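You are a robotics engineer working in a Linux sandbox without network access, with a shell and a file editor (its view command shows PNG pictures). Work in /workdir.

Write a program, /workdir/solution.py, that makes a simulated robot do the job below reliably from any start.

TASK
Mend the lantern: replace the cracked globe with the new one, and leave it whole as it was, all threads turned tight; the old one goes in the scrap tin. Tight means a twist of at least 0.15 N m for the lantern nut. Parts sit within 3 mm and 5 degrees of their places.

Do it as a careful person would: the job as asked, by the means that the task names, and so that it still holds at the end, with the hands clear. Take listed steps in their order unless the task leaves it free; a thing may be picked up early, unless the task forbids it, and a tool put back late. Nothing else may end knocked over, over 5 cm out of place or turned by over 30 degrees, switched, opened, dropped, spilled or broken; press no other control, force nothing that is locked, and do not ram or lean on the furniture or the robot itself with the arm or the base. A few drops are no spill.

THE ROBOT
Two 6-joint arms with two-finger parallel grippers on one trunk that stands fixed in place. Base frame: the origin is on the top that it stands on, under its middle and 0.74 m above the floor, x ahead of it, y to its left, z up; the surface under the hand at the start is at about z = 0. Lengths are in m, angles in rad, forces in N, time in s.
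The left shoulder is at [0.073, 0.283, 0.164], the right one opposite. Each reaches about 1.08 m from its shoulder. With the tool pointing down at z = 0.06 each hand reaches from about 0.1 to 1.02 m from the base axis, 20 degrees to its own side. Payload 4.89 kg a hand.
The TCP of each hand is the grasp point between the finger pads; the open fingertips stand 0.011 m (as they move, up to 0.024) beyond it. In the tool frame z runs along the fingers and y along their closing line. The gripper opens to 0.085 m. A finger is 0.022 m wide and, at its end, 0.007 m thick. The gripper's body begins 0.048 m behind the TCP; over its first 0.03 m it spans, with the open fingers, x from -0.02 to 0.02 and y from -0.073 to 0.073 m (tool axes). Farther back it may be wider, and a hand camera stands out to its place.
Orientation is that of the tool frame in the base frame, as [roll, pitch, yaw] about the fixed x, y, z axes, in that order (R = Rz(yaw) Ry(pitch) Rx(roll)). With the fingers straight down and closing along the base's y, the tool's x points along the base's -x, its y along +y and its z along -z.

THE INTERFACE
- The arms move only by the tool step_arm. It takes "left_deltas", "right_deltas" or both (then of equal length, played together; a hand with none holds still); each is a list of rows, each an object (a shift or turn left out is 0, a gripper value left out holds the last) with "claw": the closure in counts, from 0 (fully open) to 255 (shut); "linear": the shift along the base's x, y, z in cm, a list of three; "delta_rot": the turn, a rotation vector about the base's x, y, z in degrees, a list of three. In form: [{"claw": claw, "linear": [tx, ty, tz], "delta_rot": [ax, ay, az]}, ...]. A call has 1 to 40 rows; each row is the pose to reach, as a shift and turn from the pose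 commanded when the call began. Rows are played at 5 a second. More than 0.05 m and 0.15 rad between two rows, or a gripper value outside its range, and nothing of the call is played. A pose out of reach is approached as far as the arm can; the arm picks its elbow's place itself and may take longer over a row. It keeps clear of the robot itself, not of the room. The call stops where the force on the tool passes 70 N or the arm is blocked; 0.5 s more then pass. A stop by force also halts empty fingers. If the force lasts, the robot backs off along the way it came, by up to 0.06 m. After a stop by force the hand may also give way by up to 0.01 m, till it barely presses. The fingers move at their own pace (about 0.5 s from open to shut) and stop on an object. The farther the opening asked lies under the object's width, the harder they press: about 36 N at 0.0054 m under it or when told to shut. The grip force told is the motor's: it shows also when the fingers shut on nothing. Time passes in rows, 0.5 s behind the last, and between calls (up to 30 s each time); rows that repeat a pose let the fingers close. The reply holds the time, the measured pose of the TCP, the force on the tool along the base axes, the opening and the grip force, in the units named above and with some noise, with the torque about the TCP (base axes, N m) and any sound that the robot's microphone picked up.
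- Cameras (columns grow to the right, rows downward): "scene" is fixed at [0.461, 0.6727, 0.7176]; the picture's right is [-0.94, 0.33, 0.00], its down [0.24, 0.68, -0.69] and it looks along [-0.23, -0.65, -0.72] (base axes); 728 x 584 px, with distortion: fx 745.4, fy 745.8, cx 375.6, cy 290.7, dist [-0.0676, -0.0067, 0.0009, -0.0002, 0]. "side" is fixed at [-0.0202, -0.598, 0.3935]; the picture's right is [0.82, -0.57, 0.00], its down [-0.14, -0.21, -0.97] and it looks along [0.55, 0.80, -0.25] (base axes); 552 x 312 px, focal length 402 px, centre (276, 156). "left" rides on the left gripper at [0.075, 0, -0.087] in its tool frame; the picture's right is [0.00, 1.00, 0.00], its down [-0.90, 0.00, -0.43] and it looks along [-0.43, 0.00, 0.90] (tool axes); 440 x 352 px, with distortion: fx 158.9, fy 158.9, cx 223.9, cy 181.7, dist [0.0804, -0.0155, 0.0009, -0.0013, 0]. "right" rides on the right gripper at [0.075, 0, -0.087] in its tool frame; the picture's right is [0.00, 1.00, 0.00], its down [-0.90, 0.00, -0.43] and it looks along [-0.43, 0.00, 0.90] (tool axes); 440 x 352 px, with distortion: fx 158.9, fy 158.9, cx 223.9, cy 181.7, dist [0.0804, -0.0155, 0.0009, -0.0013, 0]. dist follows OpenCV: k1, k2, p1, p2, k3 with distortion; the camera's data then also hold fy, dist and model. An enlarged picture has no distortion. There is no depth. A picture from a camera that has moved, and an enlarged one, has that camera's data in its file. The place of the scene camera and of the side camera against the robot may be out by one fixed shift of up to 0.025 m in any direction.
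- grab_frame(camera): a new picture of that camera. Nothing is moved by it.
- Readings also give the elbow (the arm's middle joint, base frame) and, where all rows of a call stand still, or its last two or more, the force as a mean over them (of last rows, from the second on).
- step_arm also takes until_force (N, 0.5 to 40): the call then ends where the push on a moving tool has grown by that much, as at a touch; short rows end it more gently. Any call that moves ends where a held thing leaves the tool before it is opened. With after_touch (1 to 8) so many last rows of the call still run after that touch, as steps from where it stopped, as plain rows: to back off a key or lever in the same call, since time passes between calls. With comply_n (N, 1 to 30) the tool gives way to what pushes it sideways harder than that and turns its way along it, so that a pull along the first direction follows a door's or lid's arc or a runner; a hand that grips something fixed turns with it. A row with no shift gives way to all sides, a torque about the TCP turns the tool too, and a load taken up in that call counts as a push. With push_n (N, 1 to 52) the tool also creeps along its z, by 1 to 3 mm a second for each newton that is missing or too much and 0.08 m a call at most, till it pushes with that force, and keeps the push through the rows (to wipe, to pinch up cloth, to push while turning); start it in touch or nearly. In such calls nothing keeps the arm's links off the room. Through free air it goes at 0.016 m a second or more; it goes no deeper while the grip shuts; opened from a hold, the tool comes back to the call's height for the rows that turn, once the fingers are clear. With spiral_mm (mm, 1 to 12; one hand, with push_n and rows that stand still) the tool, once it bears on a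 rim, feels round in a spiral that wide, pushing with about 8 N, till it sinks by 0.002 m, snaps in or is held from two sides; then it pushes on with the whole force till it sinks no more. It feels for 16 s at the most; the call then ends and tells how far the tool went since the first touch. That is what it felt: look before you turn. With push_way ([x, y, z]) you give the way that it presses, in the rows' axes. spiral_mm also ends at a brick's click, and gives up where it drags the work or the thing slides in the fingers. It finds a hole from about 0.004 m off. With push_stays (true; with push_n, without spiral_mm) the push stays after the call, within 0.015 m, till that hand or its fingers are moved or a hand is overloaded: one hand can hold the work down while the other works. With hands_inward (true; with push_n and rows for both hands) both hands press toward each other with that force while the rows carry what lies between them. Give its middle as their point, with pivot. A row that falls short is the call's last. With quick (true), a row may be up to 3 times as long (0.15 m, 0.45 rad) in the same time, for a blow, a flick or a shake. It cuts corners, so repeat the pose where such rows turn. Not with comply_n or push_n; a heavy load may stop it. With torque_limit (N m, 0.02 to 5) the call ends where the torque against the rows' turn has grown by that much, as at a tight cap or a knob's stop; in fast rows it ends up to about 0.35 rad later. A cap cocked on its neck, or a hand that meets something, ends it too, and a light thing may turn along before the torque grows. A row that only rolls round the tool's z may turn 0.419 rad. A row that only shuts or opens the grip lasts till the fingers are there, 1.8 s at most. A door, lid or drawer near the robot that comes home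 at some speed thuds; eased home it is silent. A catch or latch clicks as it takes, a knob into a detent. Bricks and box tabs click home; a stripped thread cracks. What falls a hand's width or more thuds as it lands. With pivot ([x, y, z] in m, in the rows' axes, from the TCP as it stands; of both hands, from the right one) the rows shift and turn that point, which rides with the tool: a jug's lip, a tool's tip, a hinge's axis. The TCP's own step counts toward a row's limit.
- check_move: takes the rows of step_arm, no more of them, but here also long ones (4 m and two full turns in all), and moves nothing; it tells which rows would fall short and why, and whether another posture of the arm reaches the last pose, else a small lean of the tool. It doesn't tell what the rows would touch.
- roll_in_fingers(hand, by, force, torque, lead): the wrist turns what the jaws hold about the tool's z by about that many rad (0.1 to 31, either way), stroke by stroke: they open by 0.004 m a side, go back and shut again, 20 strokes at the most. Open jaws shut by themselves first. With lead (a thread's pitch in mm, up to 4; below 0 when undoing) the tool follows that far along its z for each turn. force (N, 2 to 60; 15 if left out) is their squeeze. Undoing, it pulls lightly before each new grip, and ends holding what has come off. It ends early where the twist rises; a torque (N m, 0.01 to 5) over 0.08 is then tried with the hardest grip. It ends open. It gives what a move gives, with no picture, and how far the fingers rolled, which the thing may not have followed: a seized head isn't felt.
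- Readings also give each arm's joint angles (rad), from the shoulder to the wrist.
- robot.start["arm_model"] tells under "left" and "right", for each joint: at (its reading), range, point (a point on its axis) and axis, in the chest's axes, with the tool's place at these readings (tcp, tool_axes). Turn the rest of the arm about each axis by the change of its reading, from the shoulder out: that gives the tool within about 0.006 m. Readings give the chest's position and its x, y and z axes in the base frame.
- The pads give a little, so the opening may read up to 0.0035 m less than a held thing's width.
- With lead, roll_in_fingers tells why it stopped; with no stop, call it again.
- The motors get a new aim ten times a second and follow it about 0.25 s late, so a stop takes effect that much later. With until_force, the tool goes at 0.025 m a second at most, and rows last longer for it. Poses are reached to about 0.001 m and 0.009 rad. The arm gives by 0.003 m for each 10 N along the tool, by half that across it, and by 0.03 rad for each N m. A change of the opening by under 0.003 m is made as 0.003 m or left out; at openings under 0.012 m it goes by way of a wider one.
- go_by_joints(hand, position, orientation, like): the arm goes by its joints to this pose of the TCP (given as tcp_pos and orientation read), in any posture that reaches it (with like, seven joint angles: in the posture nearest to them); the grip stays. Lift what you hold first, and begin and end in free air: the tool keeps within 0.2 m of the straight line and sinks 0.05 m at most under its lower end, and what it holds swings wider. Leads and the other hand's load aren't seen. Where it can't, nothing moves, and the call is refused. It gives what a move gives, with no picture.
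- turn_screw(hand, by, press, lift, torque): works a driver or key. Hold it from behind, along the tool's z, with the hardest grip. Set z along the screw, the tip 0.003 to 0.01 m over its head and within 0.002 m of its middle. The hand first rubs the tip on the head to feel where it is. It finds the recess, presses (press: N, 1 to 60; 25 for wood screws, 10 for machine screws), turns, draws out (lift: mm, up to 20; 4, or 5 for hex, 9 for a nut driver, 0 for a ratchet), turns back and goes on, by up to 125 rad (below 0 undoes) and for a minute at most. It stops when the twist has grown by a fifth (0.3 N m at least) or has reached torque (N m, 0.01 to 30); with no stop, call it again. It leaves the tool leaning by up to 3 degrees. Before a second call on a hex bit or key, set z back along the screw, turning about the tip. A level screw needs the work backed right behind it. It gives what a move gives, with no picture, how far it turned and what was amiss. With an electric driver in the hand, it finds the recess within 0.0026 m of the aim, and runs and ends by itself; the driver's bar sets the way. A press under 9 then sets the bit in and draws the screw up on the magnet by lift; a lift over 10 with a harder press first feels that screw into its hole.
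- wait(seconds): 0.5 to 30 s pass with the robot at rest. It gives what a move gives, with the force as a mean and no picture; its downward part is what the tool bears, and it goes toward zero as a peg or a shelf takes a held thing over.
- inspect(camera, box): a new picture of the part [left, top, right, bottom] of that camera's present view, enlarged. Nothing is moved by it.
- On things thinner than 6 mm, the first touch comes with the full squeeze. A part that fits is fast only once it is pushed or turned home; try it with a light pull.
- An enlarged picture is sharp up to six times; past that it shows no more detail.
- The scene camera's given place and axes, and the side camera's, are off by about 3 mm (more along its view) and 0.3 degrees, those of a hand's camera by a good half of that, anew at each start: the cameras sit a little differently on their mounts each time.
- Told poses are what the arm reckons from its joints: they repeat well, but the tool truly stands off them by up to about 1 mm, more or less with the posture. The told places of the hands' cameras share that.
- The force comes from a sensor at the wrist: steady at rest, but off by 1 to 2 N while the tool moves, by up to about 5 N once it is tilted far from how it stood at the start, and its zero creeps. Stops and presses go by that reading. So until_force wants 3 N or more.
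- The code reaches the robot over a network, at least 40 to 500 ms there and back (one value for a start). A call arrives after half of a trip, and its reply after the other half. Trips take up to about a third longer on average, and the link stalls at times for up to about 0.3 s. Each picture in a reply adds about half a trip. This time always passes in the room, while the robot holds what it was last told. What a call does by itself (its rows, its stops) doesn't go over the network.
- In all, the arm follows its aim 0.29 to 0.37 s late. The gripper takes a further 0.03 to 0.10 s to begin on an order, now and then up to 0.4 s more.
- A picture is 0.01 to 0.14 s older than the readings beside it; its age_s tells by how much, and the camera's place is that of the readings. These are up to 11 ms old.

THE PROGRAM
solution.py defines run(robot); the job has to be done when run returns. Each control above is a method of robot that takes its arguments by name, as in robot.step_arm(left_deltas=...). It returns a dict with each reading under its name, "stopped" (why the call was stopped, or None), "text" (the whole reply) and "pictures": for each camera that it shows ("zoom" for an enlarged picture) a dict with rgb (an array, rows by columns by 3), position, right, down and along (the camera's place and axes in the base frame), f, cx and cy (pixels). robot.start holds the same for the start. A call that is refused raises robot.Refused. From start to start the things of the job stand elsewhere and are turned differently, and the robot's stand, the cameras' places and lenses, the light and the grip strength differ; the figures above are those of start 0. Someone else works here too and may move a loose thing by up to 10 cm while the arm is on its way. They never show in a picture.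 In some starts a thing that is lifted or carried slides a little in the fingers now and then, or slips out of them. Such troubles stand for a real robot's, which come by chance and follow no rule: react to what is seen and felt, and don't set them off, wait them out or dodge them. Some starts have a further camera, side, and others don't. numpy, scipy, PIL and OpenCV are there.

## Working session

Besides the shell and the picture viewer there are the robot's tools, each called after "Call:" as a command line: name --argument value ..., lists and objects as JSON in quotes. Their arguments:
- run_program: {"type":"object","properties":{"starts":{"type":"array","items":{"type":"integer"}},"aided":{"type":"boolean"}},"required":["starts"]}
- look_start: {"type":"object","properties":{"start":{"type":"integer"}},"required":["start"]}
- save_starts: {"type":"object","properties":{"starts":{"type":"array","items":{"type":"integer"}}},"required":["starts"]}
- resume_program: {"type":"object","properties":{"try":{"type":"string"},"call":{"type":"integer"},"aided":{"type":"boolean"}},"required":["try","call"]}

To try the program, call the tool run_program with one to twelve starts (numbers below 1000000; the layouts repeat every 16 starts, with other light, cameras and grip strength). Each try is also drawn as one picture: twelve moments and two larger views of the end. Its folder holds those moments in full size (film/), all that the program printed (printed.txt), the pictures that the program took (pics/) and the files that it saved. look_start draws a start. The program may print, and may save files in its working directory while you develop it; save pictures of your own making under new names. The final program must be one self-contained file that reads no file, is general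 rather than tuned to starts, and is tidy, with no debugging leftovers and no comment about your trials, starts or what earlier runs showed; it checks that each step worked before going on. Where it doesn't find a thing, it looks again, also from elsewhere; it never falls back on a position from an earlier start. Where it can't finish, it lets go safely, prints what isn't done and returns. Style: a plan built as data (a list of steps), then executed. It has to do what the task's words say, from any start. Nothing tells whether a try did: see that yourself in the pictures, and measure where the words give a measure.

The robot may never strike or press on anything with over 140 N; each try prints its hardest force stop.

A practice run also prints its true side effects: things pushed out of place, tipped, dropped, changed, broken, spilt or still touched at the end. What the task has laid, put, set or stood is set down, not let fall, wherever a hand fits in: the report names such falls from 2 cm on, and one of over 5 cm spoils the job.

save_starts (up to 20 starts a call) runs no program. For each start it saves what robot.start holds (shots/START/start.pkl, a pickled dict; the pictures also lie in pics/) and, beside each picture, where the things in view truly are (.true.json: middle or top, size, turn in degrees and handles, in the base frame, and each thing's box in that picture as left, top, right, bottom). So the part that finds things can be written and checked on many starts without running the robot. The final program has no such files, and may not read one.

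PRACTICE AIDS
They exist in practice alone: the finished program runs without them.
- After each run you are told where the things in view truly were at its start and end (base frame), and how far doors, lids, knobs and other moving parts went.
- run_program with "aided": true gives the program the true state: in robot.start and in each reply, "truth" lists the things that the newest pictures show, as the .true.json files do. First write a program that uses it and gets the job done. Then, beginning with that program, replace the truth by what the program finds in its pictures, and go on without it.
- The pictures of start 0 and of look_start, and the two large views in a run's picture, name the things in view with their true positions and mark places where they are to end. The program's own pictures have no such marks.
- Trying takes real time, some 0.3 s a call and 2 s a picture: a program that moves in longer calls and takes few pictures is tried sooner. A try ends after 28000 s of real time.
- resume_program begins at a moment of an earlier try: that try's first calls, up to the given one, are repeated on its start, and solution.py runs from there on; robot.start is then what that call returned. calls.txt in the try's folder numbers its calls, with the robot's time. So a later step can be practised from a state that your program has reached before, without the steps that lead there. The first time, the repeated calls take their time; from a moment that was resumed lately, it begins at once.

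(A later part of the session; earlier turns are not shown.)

```bash
cd /workdir; cat src/e_job.py | head -420
```

```text
# ---------------------------------------------------------------- the job

ON_BOARD, ON_LANTERN, IN_TIN, IN_HAND, LOST = "on the board", "on the lantern", "in the tin", "in the hand", "lost"
HOVER = 0.055
STROKE = 92.0
GOES_HARD = 0.12        # a twist that a running nut doesn't take
FREE_YAWS = EASY_YAW + np.arange(-75, 76, 15)
WIGGLES = (0.0007, 0.0013, 0.002)
ASKEW, TOPPLED = 10.0, 45.0
LEVELS = ((0.008, 0.07, np.inf), (0.055, 0.0, 0.07), (0.14, 0.0, 0.1))  # table, tank, top: height, ring round the lantern


@dataclass(frozen=True)
class Grip:
    """How a part is handled."""
    rise: float      # of the hand over the part's origin
    turn: float      # of the hand against the rods' line
    width: float
    opening: float
    squeeze: float   # the opening that is asked for to hold it
    entry: float     # how far it sinks into its seat after the first possible touch
    over: float      # of the hand over the middle of the part when that has toppled
    fallen: FallenShape


NUT_GRIP = Grip(rise=0.0145, turn=0, width=0.028, opening=0.038, squeeze=0.022, entry=0.0065, over=0.02, fallen=FALLEN_NUT)
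HOOD_GRIP = Grip(rise=0.0475, turn=90, width=0.0375, opening=0.056, squeeze=0.03, entry=0.0165, over=0.014, fallen=FALLEN_HOOD)
GLOBE_GRIP = Grip(rise=-0.007, turn=0, width=0.054, opening=0.085, squeeze=0.05, entry=0.01, over=0.011, fallen=FALLEN_GLOBE)


@dataclass(eq=False)
class Thing:
    name: str
    shape: Shape
    place: str
    grip: Grip = None
    seat: Pose = None   # in the lantern's frame
    pose: Pose = None

    @property
    def middle(self):
        return upright(self.grip.fallen.middle * UP)


class Job:
    def __init__(self, robot):
        self.left, self.right = Hand(robot, "left"), Hand(robot, "right")
        self.hand = self.left
        self.lantern, self.tin = Thing("lantern", TANK, ON_BOARD), Thing("scrap tin", TIN, ON_BOARD)
        self.parts = {part.name: part for part in (
            Thing("first nut", NUT, ON_LANTERN, NUT_GRIP, upright([ROD_SPAN, 0, NUT_TIGHT])),
            Thing("second nut", NUT, ON_LANTERN, NUT_GRIP, upright([-ROD_SPAN, 0, NUT_TIGHT])),
            Thing("hood", HOOD, ON_LANTERN, HOOD_GRIP, upright([0, 0, HOOD_SEAT])),
            Thing("cracked globe", GLOBE, ON_LANTERN, GLOBE_GRIP, upright([0, 0, GLOBE_SEAT])),
            Thing("new globe", GLOBE, ON_BOARD, GLOBE_GRIP, upright([0, 0, GLOBE_SEAT])))}
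        self.nuts = [part for part in self.parts.values() if part.shape is NUT]
        self.board = self.held = self.in_hand = None
        self.tried_places, self.tried_grasps = [], []

    @property
    def spare_hand(self):
        return self.right if self.hand is self.left else self.left

    def work_with(self, hand):
        if hand is not self.hand:
            self.hand.rest()
            self.hand = hand

    # ------------------------------------------------------------ where things are

    def standing(self, besides):
        """The things that stand by themselves, as far as they have been found."""
        return [thing for thing in (self.lantern, self.tin, *self.parts.values())
                if thing.place in (ON_BOARD, IN_TIN) and thing.pose and thing is not besides]

    def mounted(self):
        return [part for part in self.parts.values() if part.place == ON_LANTERN]

    def shape_of(self, thing):
        """A thing's shape; the lantern's is that of what is uppermost on it."""
        if thing is not self.lantern:
            return thing.shape
        hood = self.parts["hood"]
        edges, patch = TANK.edges(UP), TANK.patch
        if hood.place == ON_LANTERN:
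            edges, patch = moved(HOOD.edges(UP), hood.seat), moved(HOOD.patch, hood.seat)
        for part in self.mounted():
            if part.shape is NUT:
                in_sight = np.linalg.norm((edges[:, :3] - part.seat.position)[:, :2], axis=1) > NUT.size
                edges = np.vstack([edges[in_sight], moved(circle(0.0142, 0.0, 40), part.seat)])
            elif part.shape is GLOBE and hood.place != ON_LANTERN:
                edges = np.vstack([edges, moved(GLOBE.edges(UP), part.seat)])
        return replace(TANK, edges=lambda eye: edges, patch=patch)

    def note(self, thing, pose):
        thing.pose = pose
        if thing is self.lantern:
            thing.pose = upright(pose.position, easy_yaw(pose.yaw))
            for part in self.mounted():
                part.pose = thing.pose * part.seat

    def vacant(self, thing, points):
        """Which of the points a loose thing could stand on."""
        free = self.board.behind_by(points) < 0.01
        for other in self.standing(thing):
            if other is self.lantern or other.shape is thing.shape:
                free &= np.linalg.norm((points - other.pose.position)[:, :2], axis=1) > other.shape.size
        return free

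    def spot(self, thing, view, radius=NEARBY, turn=10.0, in_view=1.0):
        """Notes a thing's pose if the view shows it, or that share of it, near where it is believed to be."""
        shape = self.shape_of(thing)
        allowed = (lambda points: self.vacant(thing, points)) if self.board and thing.place == ON_BOARD else None
        for pose, likeness in sightings(view, shape, thing.pose, radius, 180 if shape is NUT else turn, allowed)[:1]:
            if likeness > in_view * shape.likeness:
                self.note(thing, pose)
                return True
        return False

    def look_at(self, thing, margin=0.02):
        return self.hand.look(thing.pose.position, thing.shape.size + margin)

    def overview(self, point, yaw=0.0, half=0.25):
        """A wide view of the board round a point."""
        self.hand.travel(upright(at_height(point, SURVEY_HEIGHT), yaw))
        return self.hand.look(at_height(point, 0.06), half)

    def search(self, thing):
        """Finds a thing from high up: near where it was believed to be, or else anywhere."""
        thing = self.lantern if thing.place == ON_LANTERN else thing
        last = thing.pose.position
        for point, yaw, radius in [(last, 0, 0.13), (last, -90, 0.13)] + [(point, 0, 0.6) for point in WORK_AREA]:
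            view = self.overview(point, yaw, 0.2)
            if self.spot(thing, view) or self.spot(thing, view, radius, 180):
                return
        raise Setback(f"the {thing.name} isn't in sight")

    def twins(self, part):
        """The middles of the other parts that look the same."""
        return [(other.pose * other.middle).position for other in self.parts.values()
                if other.shape is part.shape and other is not part]

    def suspects(self, part, view):
        """The points, the likeliest first, where a wide view may show a part that lies in any way."""
        shape, found = part.grip.fallen, []
        for height, inner, outer in LEVELS:
            def allowed(points):
                aside = np.linalg.norm((points - self.lantern.pose.position)[:, :2], axis=1)
                fine = (inner <= aside) & (aside < outer) & (self.board.behind_by(points) < 0.13)
                for twin in self.twins(part):
                    apart = np.linalg.norm(view.project(points) - view.project(twin), axis=1) * view.pixel_size(twin)
                    fine &= apart > 1.2 * part.shape.size
                return fine

            for tile in level_grid(at_height(view.position, height + shape.depth), 0.36, 0.12):
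                places = possible_places(view, shape, tile, 0.085, allowed)
                for rotations in shape.lies:
                    found += matches([view], shape, places, rotations, ANY_WAY, apart=0.6 * shape.size, count=3)
        points = np.array([pose.position for pose, _ in found]).reshape(-1, 3)
        weights = np.array([evidence([view], shape, sighting) for sighting in found])
        weights *= np.where(self.board.behind_by(points) > 0.06, 0.3, 1.0)
        return points[best_apart(points, weights, 8, 0.025)]

    def examine(self, part, point):
        """Looks from three sides whether a part lies at a point; notes its pose if so."""
        shape, yaw = part.grip.fallen, easy_yaw(heading(point - self.lantern.pose.position))
        views = [self.hand.peer(point, CLOSE_LOOK_HEIGHT, yaw, shape.size + 0.03, aside) for aside in (0.0, -0.16, 0.16)]
        middle, likeness = how_it_lies(views, shape, point)
        tinted = np.mean([view.tinted(shape.patch[:, :3], shape.tint, middle.position[None]) for view in views])
        apart = all(np.linalg.norm(twin - middle.position) > 0.012 for twin in self.twins(part))
        found = likeness > shape.likeness and tinted > 0.45 and apart and middle.position[2] > 0
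        if found:
            part.pose = middle * part.middle.inverse()
        return found

    def locate(self, part):
        """Finds a part that may have fallen: first where it was last, then from high up."""
        last = (part.pose * part.middle).position
        if self.examine(part, last):
            return
        for point in (last, *WORK_AREA):
            if any(self.examine(part, suspect) for suspect in self.suspects(part, self.overview(point))):
                return
        raise Setback(f"the {part.name} isn't in sight")

    # ------------------------------------------------------------ where there is room

    def room(self, cylinders, besides, shifts=np.zeros((1, 3))):
        """For each shift, how clear each of the cylinders (x, y, bottom, radius) stays of the leaflet and all else."""
        feet, radii = shifts[:, None] + cylinders[:, :3], cylinders[:, 3]
        least = 0.025 + 0.4 * feet[..., 2] - radii - self.board.behind_by(feet)
        for other in self.standing(besides) + [part for part in self.mounted() if part is not besides]:
            for x, y, radius, top in other.shape.bulk:
                away = feet - other.pose.apply([x, y, top])
                least = np.minimum(least, np.maximum(np.linalg.norm(away[..., :2], axis=2) - radii - radius, away[..., 2]))
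        return least

    def first_reachable(self, choices):
        """Of (merit, pose), the best pose that the hand reaches, or None."""
        ranked = [pose for _, pose in sorted(choices, key=lambda choice: -choice[0])]
        return next(filter(self.hand.reaches, ranked[:60]), None)

    def roomiest(self, part, poses, least=-np.inf, drawback=lambda pose: 0.0):
        """Of the hand's poses, one in which it keeps clear of all but the part and neither leans nor turns far, or None."""
        choices = []
        for pose in poses:
            room = self.room(hand_bulk(part.grip.opening, pose), part)
            strain = 2e-4 * pose.tilt + 2e-5 * abs(self.hand.wound(pose))
            if room.min() > least:
                choices.append((-np.linalg.norm(np.maximum(0.015 - room, 0)) - strain - drawback(pose), pose))
        best = max((merit for merit, _ in choices), default=0)
        return self.first_reachable([choice for choice in choices if choice[0] > best - 0.015])

    def loaded_bulk(self, pose):
        """The cylinders that enclose the held part, and those of the part and the hand, with the hand at a pose."""
        shape = self.held.shape
        load = np.array([[*(pose * self.in_hand).apply([x, y, -shape.depth]), radius] for x, y, radius, _ in shape.bulk])
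        return load, np.vstack([load, hand_bulk(self.held.grip.opening, pose)])

    def parking_pose(self, part):
        """The hand's pose for setting a part down on a free place of the board, clear of the arms' feet, or None."""
        spots = level_grid(at_height(self.board.pose.position, BOARD_TOP + part.shape.depth), 0.34, 0.02)
        for place in self.tried_places:
            spots = spots[np.linalg.norm((spots - place)[:, :2], axis=1) > 0.04]
        to_lantern, *to_arms = (np.linalg.norm((spots - point)[:, :2], axis=1)
                                for point in (self.lantern.pose.position, self.left.base, self.right.base))
        handiness = -0.03 * to_lantern + 0.3 * np.minimum(np.min(to_arms, axis=0), 0.35)
        choices = []
        for yaw in FREE_YAWS[::2]:
            pose = self.holding_upright(np.zeros(3), yaw)
            load, bulk = self.loaded_bulk(pose)
            margin = (self.board.inside_by(spots[:, None] + load[:, :3]) - load[:, 3]).min(1)
            room = self.room(bulk, part, spots).min(1)
            merit = np.minimum(room, 0.035) + 0.5 * np.minimum(margin, 0.03) + handiness - 2e-5 * abs(yaw - self.hand.pose.yaw)
            fit = (room > 0.008) & (margin > 0.006)
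            choices += [(value, Pose(spot + pose.position, pose.rotation)) for value, spot in zip(merit[fit], spots[fit])]
        return self.first_reachable(choices)

    # ------------------------------------------------------------ getting ready

    def survey(self):
        """Finds the lantern, the board, the new globe and the tin."""
        self.left.rise(SURVEY_HEIGHT)
        self.right.rest()
        self.board = None
        for thing in (self.lantern, self.parts["new globe"], self.tin):
            thing.pose = None
        for point in WORK_AREA:
            self.lantern.pose = upright(at_height(point, 0.0))
            if self.spot(self.lantern, self.overview(point), 0.25, 180):
                break
        else:
            raise Setback("the lantern isn't in sight")
        middle = self.lantern.pose.position
        views = [self.overview(middle + [0.03, aside, 0]) for aside in (0.14, -0.18)]
        self.board = Board(views, middle)
        for thing in (self.parts["new globe"], self.tin):
            thing.pose = upright(self.board.pose.position + thing.shape.depth * UP)
            found = [sighting for view in views for sighting in
                     sightings(view, thing.shape, thing.pose, 0.36, 180, lambda points: self.vacant(thing, points))]
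            pose, likeness = max(found, key=lambda sighting: sighting[1], default=(None, 0))
            if likeness > thing.shape.likeness:
                thing.pose = pose
            else:
                self.search(thing)

    def calibrate(self):
        """Finds how the camera really sits on the hand, from the nuts as seen from all round."""
        seen = []
        for yaw, height in ((0, 0.3), (90, 0.24), (45, 0.3), (-30, 0.24), (-75, 0.3), (-125, 0.24)):
            goal = upright(at_height(self.lantern.pose.position, height), yaw)
            if not self.hand.reaches(goal):
                continue
            self.hand.move(goal)
            view = self.hand.look(at_height(goal.position, NUT_TIGHT), 0.07)
            seen += [(view, number, view.project(nut.pose.position))
                     for number, nut in enumerate(self.nuts) if self.spot(nut, view)]

        def misfit(unknown):
            for view, _, _ in seen:
                view.remount(unknown[:6])
            apart = [view.on_level(pixel, NUT_TIGHT)[:2] - unknown[6:].reshape(2, 2)[number] for view, number, pixel in seen]
            span = np.linalg.norm(unknown[6:8] - unknown[8:]) - 2 * ROD_SPAN
            return np.concatenate([unknown[:3] / 0.002, unknown[3:6] / 0.003, np.ravel(apart) / 0.00015, [span / 0.00003]])

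        start = np.concatenate([np.zeros(6), *(nut.pose.position[:2] for nut in self.nuts)])
        fit = least_squares(misfit, start, x_scale=0.001, loss="soft_l1")
        if len(seen) < 8 or np.sqrt(np.mean(fit.fun[6:] ** 2)) > 3:
            self.search(self.lantern)
            raise Setback("the views of the nuts don't agree")
        self.hand.mount_error = fit.x[:6]
        self.hand.align()
        first, second = fit.x[6:].reshape(2, 2)
        self.note(self.lantern, upright(at_height((first + second) / 2, 0.0), heading(first - second)))

    # ------------------------------------------------------------ picking up

    def working_yaw(self, part):
        """The hand's yaw at which the fingers have room round a part on the lantern."""
        return easy_yaw(self.lantern.pose.yaw + part.grip.turn)

    def grasp_pose(self, part):
        """The hand's pose for taking an upright part from above, or None if it has no room or no reach there."""
        if part.place == ON_LANTERN:
            return self.round_part(part, self.working_yaw(part))
        yaws = yaws_like(part.pose.yaw + part.grip.turn, part.shape.period) if part.shape.period else FREE_YAWS
        return self.roomiest(part, [self.round_part(part, yaw) for yaw in yaws], least=0.002)

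    def reach_for(self, part):
        """Brings the open fingers round a part."""
        for _ in range(3):
            grasp = self.grasp_pose(part)
            if not grasp:
                part.place = LOST
                raise Setback(f"the {part.name} can't be taken from straight above")
            self.hand.travel(grasp.raised(HOVER))
            self.hand.grip(part.grip.opening)
            if self.spot(part, self.look_at(part)):
                break
            self.search(part)
        else:
            raise Setback(f"the {part.name} isn't where it seemed to be")
        yaw = grasp.yaw
        if part.shape.period:
            yaw += wrap(part.pose.yaw + part.grip.turn - yaw, part.shape.period)
        self.hand.move(self.round_part(part, yaw).raised(HOVER - 0.01))
        if self.hand.feel(self.round_part(part, yaw)):
            raise Setback(f"the fingers met something on their way to the {part.name}")
        self.centre_on(part, yaw)

    @staticmethod
    def round_part(part, yaw):
        return upright(part.pose.position + part.grip.rise * UP, yaw)

    def measure(self, part):
        """Measures the part between the fingers; of a nut on its rod also the height."""
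        view = self.look_at(part, 0.008)
        if not self.spot(part, view, 0.006, in_view=0.75):
            raise Setback(f"the {part.name} isn't between the fingers")
        if part.shape is NUT and part.place == ON_LANTERN:
            part.pose, _ = refine([view], NUT, part.pose, ANY_HEIGHT)
            part.seat = part.seat.at(part.pose.position[2])

    def centre_on(self, part, yaw):
        self.measure(part)
        self.hand.move(self.round_part(part, yaw))

    def squeeze(self, part, hand):
        hand.grip(part.grip.squeeze)
        if not hand.holds(part.grip.width):
            raise Setback(f"the fingers didn't take the {part.name}")

    def close_on(self, part):
        self.squeeze(part, self.hand)
        part.pose, _ = refine([self.look_at(part, 0.008)], part.shape, part.pose)
        self.held, self.in_hand = part, self.hand.pose.inverse() * part.pose

    def lift(self, part, turn=0.0):
        """Takes the held part up. Out of a seat it is drawn gently, turning that much."""
        out = upright(self.hand.aim.position + (part.grip.entry + 0.008) * UP, self.hand.aim.yaw + turn)
        limit = {"torque_limit": GOES_HARD} if turn else {}
        if part.place != ON_BOARD and self.hand.feel(out, pace=0.002, **limit):
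            self.held = None
            raise Setback(f"the {part.name} is stuck")
        part.place = IN_HAND
        self.hand.rise()

    def pick_up(self, part):
        if part.shape is NUT:
            self.unscrew(part)
        if self.held is not part:
            self.reach_for(part)
            self.close_on(part)
            self.lift(part)

    def check_grip(self):
        """Measures how the held part lies in the fingers. It can slide along the pads and swing between them."""
        part, toppled = self.held, self.in_hand.tilt > TOPPLED
        shape, origin = (part.grip.fallen, part.middle) if toppled else (part.shape, upright([0, 0, 0]))
        view = self.hand.look((self.hand.pose * self.in_hand * origin).position, shape.size + 0.015)
        hand, expected = self.hand.pose, self.hand.pose * self.in_hand * origin
        slides = level_grid(np.zeros(3), 0.016, shape.grain)[:, [0, 2, 1]]
        swings = [Rotation.from_rotvec(hand.rotation.apply([0, pitch, 0]), degrees=True) for pitch in range(-24, 25, 3)]
        rotations = [swing * expected.rotation * about for swing in swings for about in spread(shape, 15 if shape is NUT else 4)]
        found = matches([view], shape, expected.position + hand.rotation.apply(slides), rotations, IN_FINGERS, axes=hand.rotation)
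        slid, likeness = max(found + [refine([view], shape, expected, IN_FINGERS, axes=hand.rotation)], key=lambda fit: fit[1])
        seen = likeness > 0.8 * shape.likeness
        if not self.hand.holds(part.grip.width) or not (seen or toppled):
            raise Setback(f"the {part.name} doesn't lie in the fingers as it should")
        if seen:
            steady, _ = refine([view], shape, expected)
            unmoved = (np.linalg.norm(steady.position - expected.position) < 0.001
                       and np.linalg.norm(slid.position - steady.position) < 0.0025 and (steady.inverse() * slid).tilt < 2.5)
            self.in_hand = hand.inverse() * (steady if unmoved else slid) * origin.inverse()

    # ------------------------------------------------------------ setting down

    def holding_upright(self, position, yaw):
        """The hand's pose, at about that yaw, in which the held part is upright at a position."""
        rotation = spin(yaw) * Rotation.align_vectors([UP], [self.in_hand.rotation.apply(UP)])[0]
        return Pose(position - rotation.apply(self.in_hand.position), rotation)

    def delivery_pose(self, target, yaw):
        """The hand's pose, near a yaw, that brings the held part to a target."""
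        if self.held.shape is HOOD:
            yaw += wrap(target.yaw - (self.holding_upright(target.position, yaw) * self.in_hand).yaw, 180)
        return self.holding_upright(target.position, yaw)

    def set_down(self, target, yaw, entry=0.0):
        """Lowers the held part until it bears on its target, and lets go; entry is the depth of a close seat."""
        part, gap = self.held, entry + 0.005
        self.check_grip()
        self.hand.travel(self.delivery_pose(target, yaw).at(self.hand.aim.position[2]))
        if self.hand.feel(self.delivery_pose(target, yaw).raised(gap)):
            raise Setback(f"the {part.name} met something on its way down")
        self.check_grip()
        goal = self.delivery_pose(target, yaw)
        self.hand.move(goal.raised(gap))
```

```bash
cd /workdir; sed -n 420,740p src/e_job.py; cat src/f_plan.py; cat src/z_dev.py; cat x_slip.py
```

```text
        self.hand.move(goal.raised(gap))
        touched = self.hand.feel(goal.raised(-0.008), pace=0.0015)
        for radius in WIGGLES if entry else ():
            if self.hand.pose.position[2] - goal.position[2] > 0.003:
                self.hand.wiggle(radius)
        self.check_grip()
        rest = self.hand.pose * self.in_hand
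        if not touched or rest.position[2] - target.position[2] > (0.003 if entry else 0.008):
            raise Setback(f"the {part.name} didn't come to rest at the right height")
        part.pose = upright(at_height(rest.position, target.position[2]), rest.yaw)
        self.hand.grip(part.grip.opening)
        self.held = None
        self.hand.feel(self.hand.aim.raised(HOVER))

    def stands_at(self, part, position, within):
        """Looks whether a part stands upright at a position."""
        view = self.look_at(part)
        if not self.spot(part, view):
            return False
        pose, _ = refine([view], part.shape, part.pose, ANY_HEIGHT)
        return flat_distance(part.pose.position, position) < within and abs(pose.position[2] - position[2]) < 0.004

    def free_place(self, part):
        """Takes the held part over a free place of the board; returns the hand's pose for setting it down."""
        for _ in range(3):
            goal = self.parking_pose(part)
            if not goal:
                break
            self.hand.travel(goal.at(CARRY_HEIGHT))
            view = self.hand.look(goal.position, 0.2)
            for thing in self.standing(self.lantern):
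                if flat_distance(thing.pose.position, goal.position) < 0.2 and not self.spot(thing, view):
                    self.spot(thing, view, 0.11, 180)
            if self.room(self.loaded_bulk(goal)[1], part).min() > 0.004:
                return goal
        raise Setback("the board has no free place")

    def put_aside(self, part):
        """Sets a part down on a free place of the board."""
        if part.place != ON_BOARD:
            self.pick_up(part)
            goal = self.free_place(part)
            self.tried_places.append((goal * self.in_hand).position)
            self.set_down(goal * self.in_hand, goal.yaw)
            part.place = ON_BOARD
            if not self.stands_at(part, part.pose.position, 0.01):
                part.place = LOST
                raise Setback(f"the {part.name} doesn't stand where it was put")

    def is_in_tin(self, part):
        x, y, _ = self.tin.pose.inverse().apply((part.pose * part.middle).position)
        return max(abs(x), abs(y)) < TIN.size - 0.8 * part.shape.size

    def discard(self, part):
        """Stands a part in the scrap tin."""
        if part.place != IN_TIN:
            self.pick_up(part)
            self.search(self.tin)
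            middle = at_height(self.tin.pose.position, TIN_FLOOR + part.shape.depth)
            goal = self.roomiest(part, [self.holding_upright(middle, yaw) for yaw in FREE_YAWS])
            if not goal:
                raise Setback("the tin is out of reach")
            self.set_down(upright(middle), goal.yaw)
            part.place = IN_TIN
        self.search(self.tin)
        self.locate(part)
        if not self.is_in_tin(part):
            part.place = LOST
            raise Setback(f"the {part.name} is outside the tin")

    def measure_lantern(self, part):
        """Measures the lantern with the camera straight over it, the hand being turned as a part needs it."""
        for _ in range(3):
            top = at_height(self.lantern.pose.position, HOOD_SEAT)
            if self.spot(self.lantern, self.hand.peer(top, LOOKOUT_HEIGHT, self.working_yaw(part), TANK.size + 0.045)):
                return
            self.search(self.lantern)
        raise Setback("the lantern isn't where it seemed to be")

    def fit(self, part):
        """Sets a part into its seat on the lantern."""
        if part.place != ON_LANTERN:
            self.pick_up(part)
            self.measure_lantern(part)
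            if part.shape is NUT:
                part.seat = part.seat.at(NUT_LOOSE)
            target = self.lantern.pose * part.seat
            if part.shape is NUT:
                self.hand.move(upright(at_height(target.position, 0.228), self.working_yaw(part)))
                rod = Thing("rod", ROD, ON_LANTERN, pose=target.at(ROD_TIP))
                if not self.spot(rod, self.look_at(rod), 0.0025):
                    raise Setback("the rod's tip isn't in sight")
                target = rod.pose.at(NUT_LOOSE)
            self.set_down(target, self.working_yaw(part), part.grip.entry)
            part.place = ON_LANTERN
        self.measure_lantern(part)
        if not self.stands_at(part, self.lantern.pose.apply(part.seat.position), 0.003):
            raise Setback(f"the {part.name} doesn't sit right")

    # ------------------------------------------------------------ threads

    def take_stance(self, nut, turn):
        """With the fingers round a nut, turns the hand to that turn against the rods' line."""
        yaw = self.lantern.pose.yaw + turn
        self.hand.move(upright(self.hand.aim.position, yaw))
        self.centre_on(nut, yaw)

    def wind(self, nut, way):
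        """Four strokes on a nut, 1 to undo it and -1 to do it up; tells whether it went hard.

        The hand keeps its place where it can, as each new centring would walk the light lantern along.
        """
        wanted = self.round_part(nut, self.hand.aim.yaw)
        if flat_distance(wanted.position, self.hand.aim.position) > 0.0016:
            self.hand.move(wanted)
        elif abs(wanted.position[2] - self.hand.aim.position[2]) > 0.0012:
            self.hand.move(self.hand.aim.at(wanted.position[2]))
        turns = [{"delta_rot": [0, 0, angle]} for angle in np.linspace(0, way * STROKE, 5)]
        stroke = [{"claw": claw(0.024)}, *turns[1:], {**turns[-1], "claw": claw(nut.grip.opening)}, *turns[-2::-1]]
        loosening = way > 0 and nut.pose.position[2] < NUT_TIGHT + 0.002
        went_hard = self.hand.play(4 * stroke, **({} if loosening else {"torque_limit": GOES_HARD}))
        if went_hard:
            self.hand.grip(nut.grip.opening)
        self.measure(nut)
        return went_hard

    def unscrew(self, nut):
        """Unscrews a nut and lifts it off its rod. One that only rests on its thread is first turned into it."""
        if nut.place != ON_LANTERN:
            return
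        self.measure_lantern(nut)
        self.reach_for(nut)
        if nut.pose.position[2] > NUT_NEARLY_OFF:
            self.take_stance(nut, STROKE / 2)
            self.wind(nut, -1)
        self.take_stance(nut, -STROKE / 2)
        for _ in range(10):
            nearly_off = nut.pose.position[2] > NUT_NEARLY_OFF
            if self.wind(nut, 1) or nearly_off:
                break
        self.take_stance(nut, -STROKE / 2)
        self.squeeze(nut, self.hand)
        if self.hand.move(upright(self.hand.aim.position, self.hand.aim.yaw + 0.6 * STROKE), torque_limit=GOES_HARD):
            raise Setback(f"the {nut.name} goes hard")
        self.close_on(nut)
        self.lift(nut, 0.3 * STROKE)

    def screw_down(self, nut):
        """Runs a nut down its thread until it meets the hood."""
        if nut.place != ON_LANTERN:
            self.fit(nut)
        self.measure_lantern(nut)
        self.reach_for(nut)
        self.take_stance(nut, STROKE / 2)
        for _ in range(12):
            if self.wind(nut, -1):
                break
        if nut.pose.position[2] > NUT_TIGHT + 0.0012:
            raise Setback(f"the {nut.name} isn't down on the hood")

    def twist(self, wanted):
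        """Shuts the fingers and turns on in small steps until the wrist feels a twist; returns the last one felt."""
        idle = self.hand.read("moment")[2]
        self.hand.grip(0.0)
        for _ in range(40):
            self.hand.play([{"delta_rot": [0, 0, -1.5]}] * 3)
            felt = self.hand.read("moment")[2] - idle
            if felt >= wanted:
                break
        return felt

    def tighten(self, nut):
        """Turns a nut on until the wrist feels clearly more than the twist that counts as tight."""
        self.measure_lantern(nut)
        self.reach_for(nut)
        for wanted in TWISTS:
            self.take_stance(nut, 30)
            twist = self.twist(wanted)
            self.hand.grip(nut.grip.opening)
            self.measure(nut)
            if twist >= wanted and nut.pose.position[2] < NUT_TIGHT + 0.0012:
                print(f"The {nut.name} took a twist of {twist:.2f} N m.")
                return
        raise Setback(f"the {nut.name} isn't tight on the hood")

    # ------------------------------------------------------------ parts that have got away

    def gather(self, part):
        """Takes a part up as it lies, with either hand, the fingers closing square to its axis."""
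        axis, tilt = part.pose.rotation.apply(UP), part.pose.tilt
        along, over = (part.middle.position[2], part.grip.over) if tilt > TOPPLED else (part.grip.rise - 0.015, 0.015)
        point = part.pose.apply(along * UP)

        def drawback(pose):
            lengthwise = abs((pose.inverse() * part.pose).rotation.apply([1, 0, 0])[1]) if part.shape is HOOD else 0
            again = sum(np.linalg.norm(miss.position) < 0.02 and miss.rotation.magnitude() < 0.4
                        for miss in (pose.inverse() * tried for tried in self.tried_grasps))
            return 0.005 * (lengthwise + again)

        poses = [Pose(point, way) * upright(over * UP) for way in ways_to_take(axis if ASKEW < tilt < 180 - ASKEW else UP)]
        for hand in (self.left, self.right):
            self.work_with(hand)
            grasp = self.roomiest(part, [pose for pose in poses if abs(hand.wound(pose)) < 140], drawback=drawback)
            if grasp:
                break
        else:
            raise Setback(f"the {part.name} is out of reach")
        self.tried_grasps.append(grasp)
        before = grasp * upright(0.035 * UP)
        self.hand.grip(part.grip.opening)
        self.hand.travel(before.at(max(CARRY_HEIGHT, before.position[2])))
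        if self.hand.feel(before) or self.hand.feel(grasp) and self.hand.pose.position[2] > grasp.position[2] + 0.003:
            raise Setback(f"the fingers met something on their way to the {part.name}")
        self.squeeze(part, self.hand)
        lying = self.hand.pose.inverse() * part.pose * upright(along * UP)
        axis = lying.rotation.apply(UP)
        squared = Rotation.align_vectors([axis * [1, 0, 1]], [axis])[0] * lying.rotation
        self.held, self.in_hand = part, Pose(lying.position * [1, 0, 1], squared) * upright(-along * UP)
        self.lift(part)

    def stands_freely(self, part):
        """Whether a part stands upright on the board, with room for the hand."""
        foot = part.pose.apply(-part.shape.depth * UP)
        on_board = abs(foot[2] - BOARD_TOP) < 0.003 and self.board.inside_by(foot) > part.shape.size
        return part.pose.tilt < 5 and on_board and self.grasp_pose(part) is not None

    def regain(self, part):
        """Finds a lost part, and takes it up unless it may stay as it is."""
        self.work_with(self.left)
        self.locate(part)
        off = (self.lantern.pose * part.seat).inverse() * part.pose
        if off.tilt < 5 and abs(off.position[2]) < 0.003 and np.hypot(*off.position[:2]) < 0.01:
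            part.place, part.pose = ON_LANTERN, upright(part.pose.position, part.pose.yaw)
        elif part is self.parts["cracked globe"] and self.is_in_tin(part):
            part.place = IN_TIN
        elif self.stands_freely(part):
            part.place, part.pose = ON_BOARD, upright(part.pose.position, part.pose.yaw).at(BOARD_TOP + part.shape.depth)
        else:
            self.gather(part)

    def hand_over(self):
        """Gives a toppled part to the other hand, which takes it by its top, its fingers passing between the giver's."""
        part, giver, taker = self.held, self.hand, self.spare_hand
        side = giver.outward
        self.check_grip()
        x, _, z = self.in_hand.rotation.apply(UP)
        pitch = wrap(heading([z, x]) - 10) + 10
        yaw, leaning = -90 * side * np.sign(pitch), side * abs(pitch)
        giving, taking = (spin(25 * side) * Rotation.from_euler("x", share * leaning, degrees=True) for share in (-0.4, 0.6))
        giving, taking = giving * spin(yaw), Pose(MEETING, taking)
        giver.stand_by(25 * side + yaw)
        giver.move(Pose(MEETING - giving.apply(self.in_hand.apply(part.grip.rise * UP)), giving))
        self.check_grip()
        taking = Pose((giver.pose * self.in_hand).apply(part.grip.rise * UP), taking.rotation)
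        taker.grip(min(part.grip.opening, part.grip.width + 0.016))
        taker.stand_by(25 * side)
        taker.move(taking * upright(BACK_OFF * UP))
        if taker.feel(taking) or not taker.is_at(taking):
            raise Setback(f"the other hand didn't get round the {part.name}")
        self.squeeze(part, taker)
        self.hand, self.in_hand = taker, taker.pose.inverse() * giver.pose * self.in_hand
        self.clear_hands()

    def clear_hands(self):
        """Opens the fingers that carry nothing, sends the spare hand to rest and raises the working one."""
        for hand in (self.spare_hand, self.hand):
            if hand is not self.hand or not self.held:
                hand.grip(min(FULL_OPENING, hand.read("grip_width") + 0.012))
        self.spare_hand.rest()
        self.hand.straighten()
        self.hand.rise()

    def recover(self, doubtful):
        """Brings things into a state from which a step can begin anew; the doubtful parts are looked for afresh."""
        self.hand.play([{}])
        if self.held and not self.hand.holds(self.held.grip.width):
            part, self.held = self.held, None
            part.place = LOST
            if flat_distance(part.pose.position, self.hand.pose.position) > 0.04:
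                part.pose = upright(at_height(self.hand.pose.position, BOARD_TOP + part.shape.depth))
        self.clear_hands()
        for part in self.parts.values():
            if not self.held and (part.place == LOST or part in doubtful):
                part.place = LOST
                self.regain(part)
        if self.held and self.in_hand.tilt > TOPPLED:
            self.hand_over()
        if self.held:
            self.put_aside(self.held)
        self.work_with(self.left)

    # ------------------------------------------------------------ steps

    def carry_out(self, step):
        """Does a step of the plan, several times if need be; tells whether it is done."""
        parts = [self.parts[name] for name in step.parts]
        for attempt in range(TRIES):
            try:
                if attempt:
                    self.recover(parts if attempt > 1 else [])
                step.action(self, *parts)
                return True
            except (Setback, self.hand.robot.Refused) as setback:
                print(f"Trying to {step.what}: {setback}.")
        return False

    def withdraw(self):
        self.hand.rise(SURVEY_HEIGHT)

    def let_go(self):
        """Sets down what a hand still holds, and takes the hand away."""
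        self.clear_hands()
        if self.held:
            self.put_aside(self.held)
        self.withdraw()


# ---------------------------------------------------------------- the plan

@dataclass(frozen=True)
class Step:
    what: str
    action: Callable
    parts: tuple = ()


PLAN = [
    Step("find the things", Job.survey),
    Step("calibrate the hand's camera", Job.calibrate),
    Step("unscrew the first nut", Job.unscrew, ("first nut",)),
    Step("put the first nut aside", Job.put_aside, ("first nut",)),
    Step("unscrew the second nut", Job.unscrew, ("second nut",)),
    Step("put the second nut aside", Job.put_aside, ("second nut",)),
    Step("put the hood aside", Job.put_aside, ("hood",)),
    Step("put the cracked globe in the tin", Job.discard, ("cracked globe",)),
    Step("seat the new globe", Job.fit, ("new globe",)),
    Step("put the hood back", Job.fit, ("hood",)),
    Step("set the first nut on its rod", Job.fit, ("first nut",)),
    Step("screw the first nut down", Job.screw_down, ("first nut",)),
    Step("set the second nut on its rod", Job.fit, ("second nut",)),
    Step("screw the second nut down", Job.screw_down, ("second nut",)),
    Step("tighten the first nut", Job.tighten, ("first nut",)),
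    Step("tighten the second nut", Job.tighten, ("second nut",)),
    Step("see that the cracked globe is still in the tin", Job.discard, ("cracked globe",)),
    Step("take the hand away", Job.withdraw),
]


def run(robot):
    job = Job(robot)
    for number, step in enumerate(PLAN):
        if not job.carry_out(step):
            job.carry_out(Step("let go", Job.let_go))
            print("Not done: " + "; ".join(step.what for step in PLAN[number:]) + ".")
            return
    print("The lantern is mended.")


# ================================================================ development wrapper (not part of the final file)
import pickle, sys, time, builtins, traceback
np.set_printoptions(precision=4, suppress=True, linewidth=200)
_log = open("log.txt", "w", buffering=1)
_state = {"truth": {}, "calls": 0, "job": None, "t": 0}
def _say(*a): builtins.print(f"[{_state['calls']:4d} {_state['t']:6.1f}]", *a, file=_log)
def print(*a):
    _say("PRINT", *a); builtins.print(f"[{_state['calls']}]", *a)
def _f(x):
    if isinstance(x, Pose): return f"({x.position} y{x.yaw:.1f} t{x.tilt:.1f})"
    if isinstance(x, Thing): return x.name
    if isinstance(x, (float, np.floating)): return f"{x:.4f}"
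    if isinstance(x, (View,)) or callable(x): return "."
    if isinstance(x, list): return '[..]'
    if isinstance(x, np.ndarray) and x.ndim > 1: return str(x.round(3).tolist())
    if isinstance(x, tuple): return "(" + ",".join(map(_f, x)) + ")"
    return str(x)
class _Robot:
    def __init__(s, r): s.r = r; s.start = r.start; s.Refused = r.Refused
    def __getattr__(s, name):
        def call(**kw):
            out = getattr(s.r, name)(**kw); _state["calls"] += 1; _state["t"] = out.get("t", _state["t"])
            if name == "step_arm":
                sd = "left" if "left_deltas" in kw else "right"
                opt = {k: v for k, v in kw.items() if "deltas" not in k}
                extra = [x for x in out["text"].split("\n") if not x.startswith(("left", "right", "chest", "t:", "stopped"))]
                pz = Pose(0, Rotation.from_euler("xyz", out[sd + "_orientation"]) * FINGERS_DOWN)
                _say("   arm" if sd == "left" else "   RARM", len(kw[sd + "_deltas"]), opt or "", out[sd + "_tcp_pos"], "yaw %.1f" % pz.yaw, "tilt %.0f" % pz.tilt if pz.tilt > 2 else "",
                     "F", out[sd + "_wrist_force"], "Mz", out[sd + "_moment"][2], "w", out[sd + "_grip_width"], "g", out[sd + "_gripper_force"], (out["stopped"] or "")[:90], extra or "")
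            if name == "check_move": _say("   check", out["text"][:150])
            if name == "inspect":
                _state["pics"] = _state.get("pics", 0) + 1; _say("   picture", _state["pics"], kw["box"])
            for t in out.get("truth") or []:
                if "centre" in t and "yaw" in t and "tilt" in t and "foot_top_z" in t and t["name"] not in ("lantern leaflet",):
                    key = (t["name"], tuple(t["centre"]), t["yaw"], t["tilt"])
                    if key not in _state["truth"]: _state["truth"][key] = 1; _say("      TRUE", t["name"], t["centre"], "yaw", t["yaw"], "tilt", t["tilt"], t["foot_top_z"])
            return out
        return call
def _trace(cls, name, after=None):
    fn = getattr(cls, name)
    def w(self, *a, **k):
        out = fn(self, *a, **k); _say(" ", name, *map(_f, a), "->", _f(out), after(self, *a) if after else ""); return out
    setattr(cls, name, w)
_trace(Job, "spot", lambda s, t, *a: _f(t.pose) + " " + str(_state.pop("q", "")))
_trace(Job, "check_grip", lambda s: _f(s.in_hand))
_trace(Job, "close_on", lambda s, p: _f(s.in_hand))
_trace(Job, "measure", lambda s, p: _f(p.pose))
_how = how_it_lies
def how_it_lies(views, shape, point):
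    out = _how(views, shape, point); _say("    how_it_lies", point, "->", _f(out[0]), "q %.2f" % out[1], "cpu %.0f" % time.process_time()); return out
_look = Hand.look
def _look2(self, *a):
    v = _look(self, *a); _say("    aim", _f(self.aim), "cam-aim", np.round((self.pose.position - self.aim.position) * 1000, 1), "read-aim", np.round((self.measured_pose().position - self.aim.position) * 1000, 1), self.poses_averaged); return v

for _n in ("parking_pose", "roomiest", "search", "stands_at", "set_down", "locate", "examine", "suspects", "gather", "hand_over", "regain", "recover", "wind", "twist"): _trace(Job, _n)
_sightings = sightings
def sightings(*a, **k):
    out = _sightings(*a, **k); _state["q"] = [round(q, 2) for _, q in out[:3]]; return out
_carry = Job.carry_out
def _carry_out(self, step):
    _say("STEP", step.what, "cpu %.0f" % time.process_time())
    pickle.dump(dict(calls=_state["calls"], mount=self.hand.mount_error, camera=(self.hand.camera.position, self.hand.camera.rotation), reading_error=self.hand.reading_error, board=self.board and (self.board.pose.position, self.board.pose.yaw, self.board.half),
                     things={t.name: (t.place, t.pose and (t.pose.position, t.pose.rotation), t.seat and t.seat.position) for t in (self.lantern, self.tin, *self.parts.values())},
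                     held=self.held and (self.held.name, self.in_hand.position, self.in_hand.rotation)), open(f"state_{PLAN.index(step) if step in PLAN else 99:02d}.pkl", "wb"))
    ok = _carry(self, step)
    if step.action.__name__ == "survey" and self.board: _say("  board", _f(self.board.pose), self.board.half, "globe", _f(self.parts["new globe"].pose), "tin", _f(self.tin.pose))
    if step.action.__name__ == "calibrate": _say("  mount", self.hand.mount_error * 1000, self.hand.camera.position * 1000, self.hand.reading_error * 1000, _f(self.lantern.pose))
    return ok
Job.carry_out = _carry_out
_least = least_squares
def least_squares(*a, **k):
    out = _least(*a, **k); _say("  residuals", np.round(out.fun, 1)); return out
_run = run
def run(robot):
    try: _run(_Robot(robot))
    except Exception: _say(traceback.format_exc()); raise
    builtins.print("sim time", _state["t"], "calls", _state["calls"], "pictures", _state.get("pics"), "cpu %.0f" % time.process_time())

# deliberate drops (development only)
_SEED = 1
_DROP_AT = None
_lift = Job.lift
def _setup(job):
    if "rng" not in _state:
        _state["rng"] = rng = np.random.default_rng(_SEED + int(1e4 * abs(job.hand.robot.start["left_tcp_pos"][0])) + int(job.hand.lens["rgb"][::7, ::7].sum()))
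        _state["lifts"] = 0
        _state["drops"] = set(_DROP_AT or rng.choice(8, 2, replace=False))
        _say("DROPS AT", _state["drops"])
    return _state["rng"]
def _lift2(self, part, turn=0.0):
    rng = _setup(self)
    if _state.get("recovering"): return _lift(self, part, turn)
    no = _state["lifts"]; _state["lifts"] += 1
    if no not in _state["drops"]: return _lift(self, part, turn)
    hand, start = self.hand, self.hand.aim
    rise, hand.rise = hand.rise, lambda *a: None
    try: _lift(self, part, turn)
    finally: del hand.rise
    way, lean = spin(rng.uniform(0, 360)), rng.uniform(0, 14)
    height = max(rng.uniform(0.02, 0.1), hand.aim.position[2] - start.position[2] + 0.002)
    hand.move(hand.aim.at(start.position[2] + height), pace=0.015)
    up = hand.aim
    if height > 0.04: hand.move(Pose(up.position + way.apply([rng.uniform(0, 0.005), 0, 0]), Rotation.from_rotvec(way.apply([0, lean, 0]), degrees=True) * up.rotation))
    _say("DROP", part.name, height, lean); builtins.print("DROP", part.name, "from %.3f" % height)
    hand.grip(min(0.085, part.grip.width + 0.01))
    hand.robot.wait(seconds=2)
    hand.move(upright(at_height(up.position, max(up.position[2], 0.25)), up.yaw), pace=0.015)
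    hand.grip(part.grip.squeeze)
    raise Setback("(test) the thing left the tool")
Job.lift = _lift2
_recover = Job.recover
def _recover2(self, doubtful):
    _state["recovering"] = True
    try: _recover(self, doubtful)
    finally: _state["recovering"] = False
Job.recover = _recover2
```

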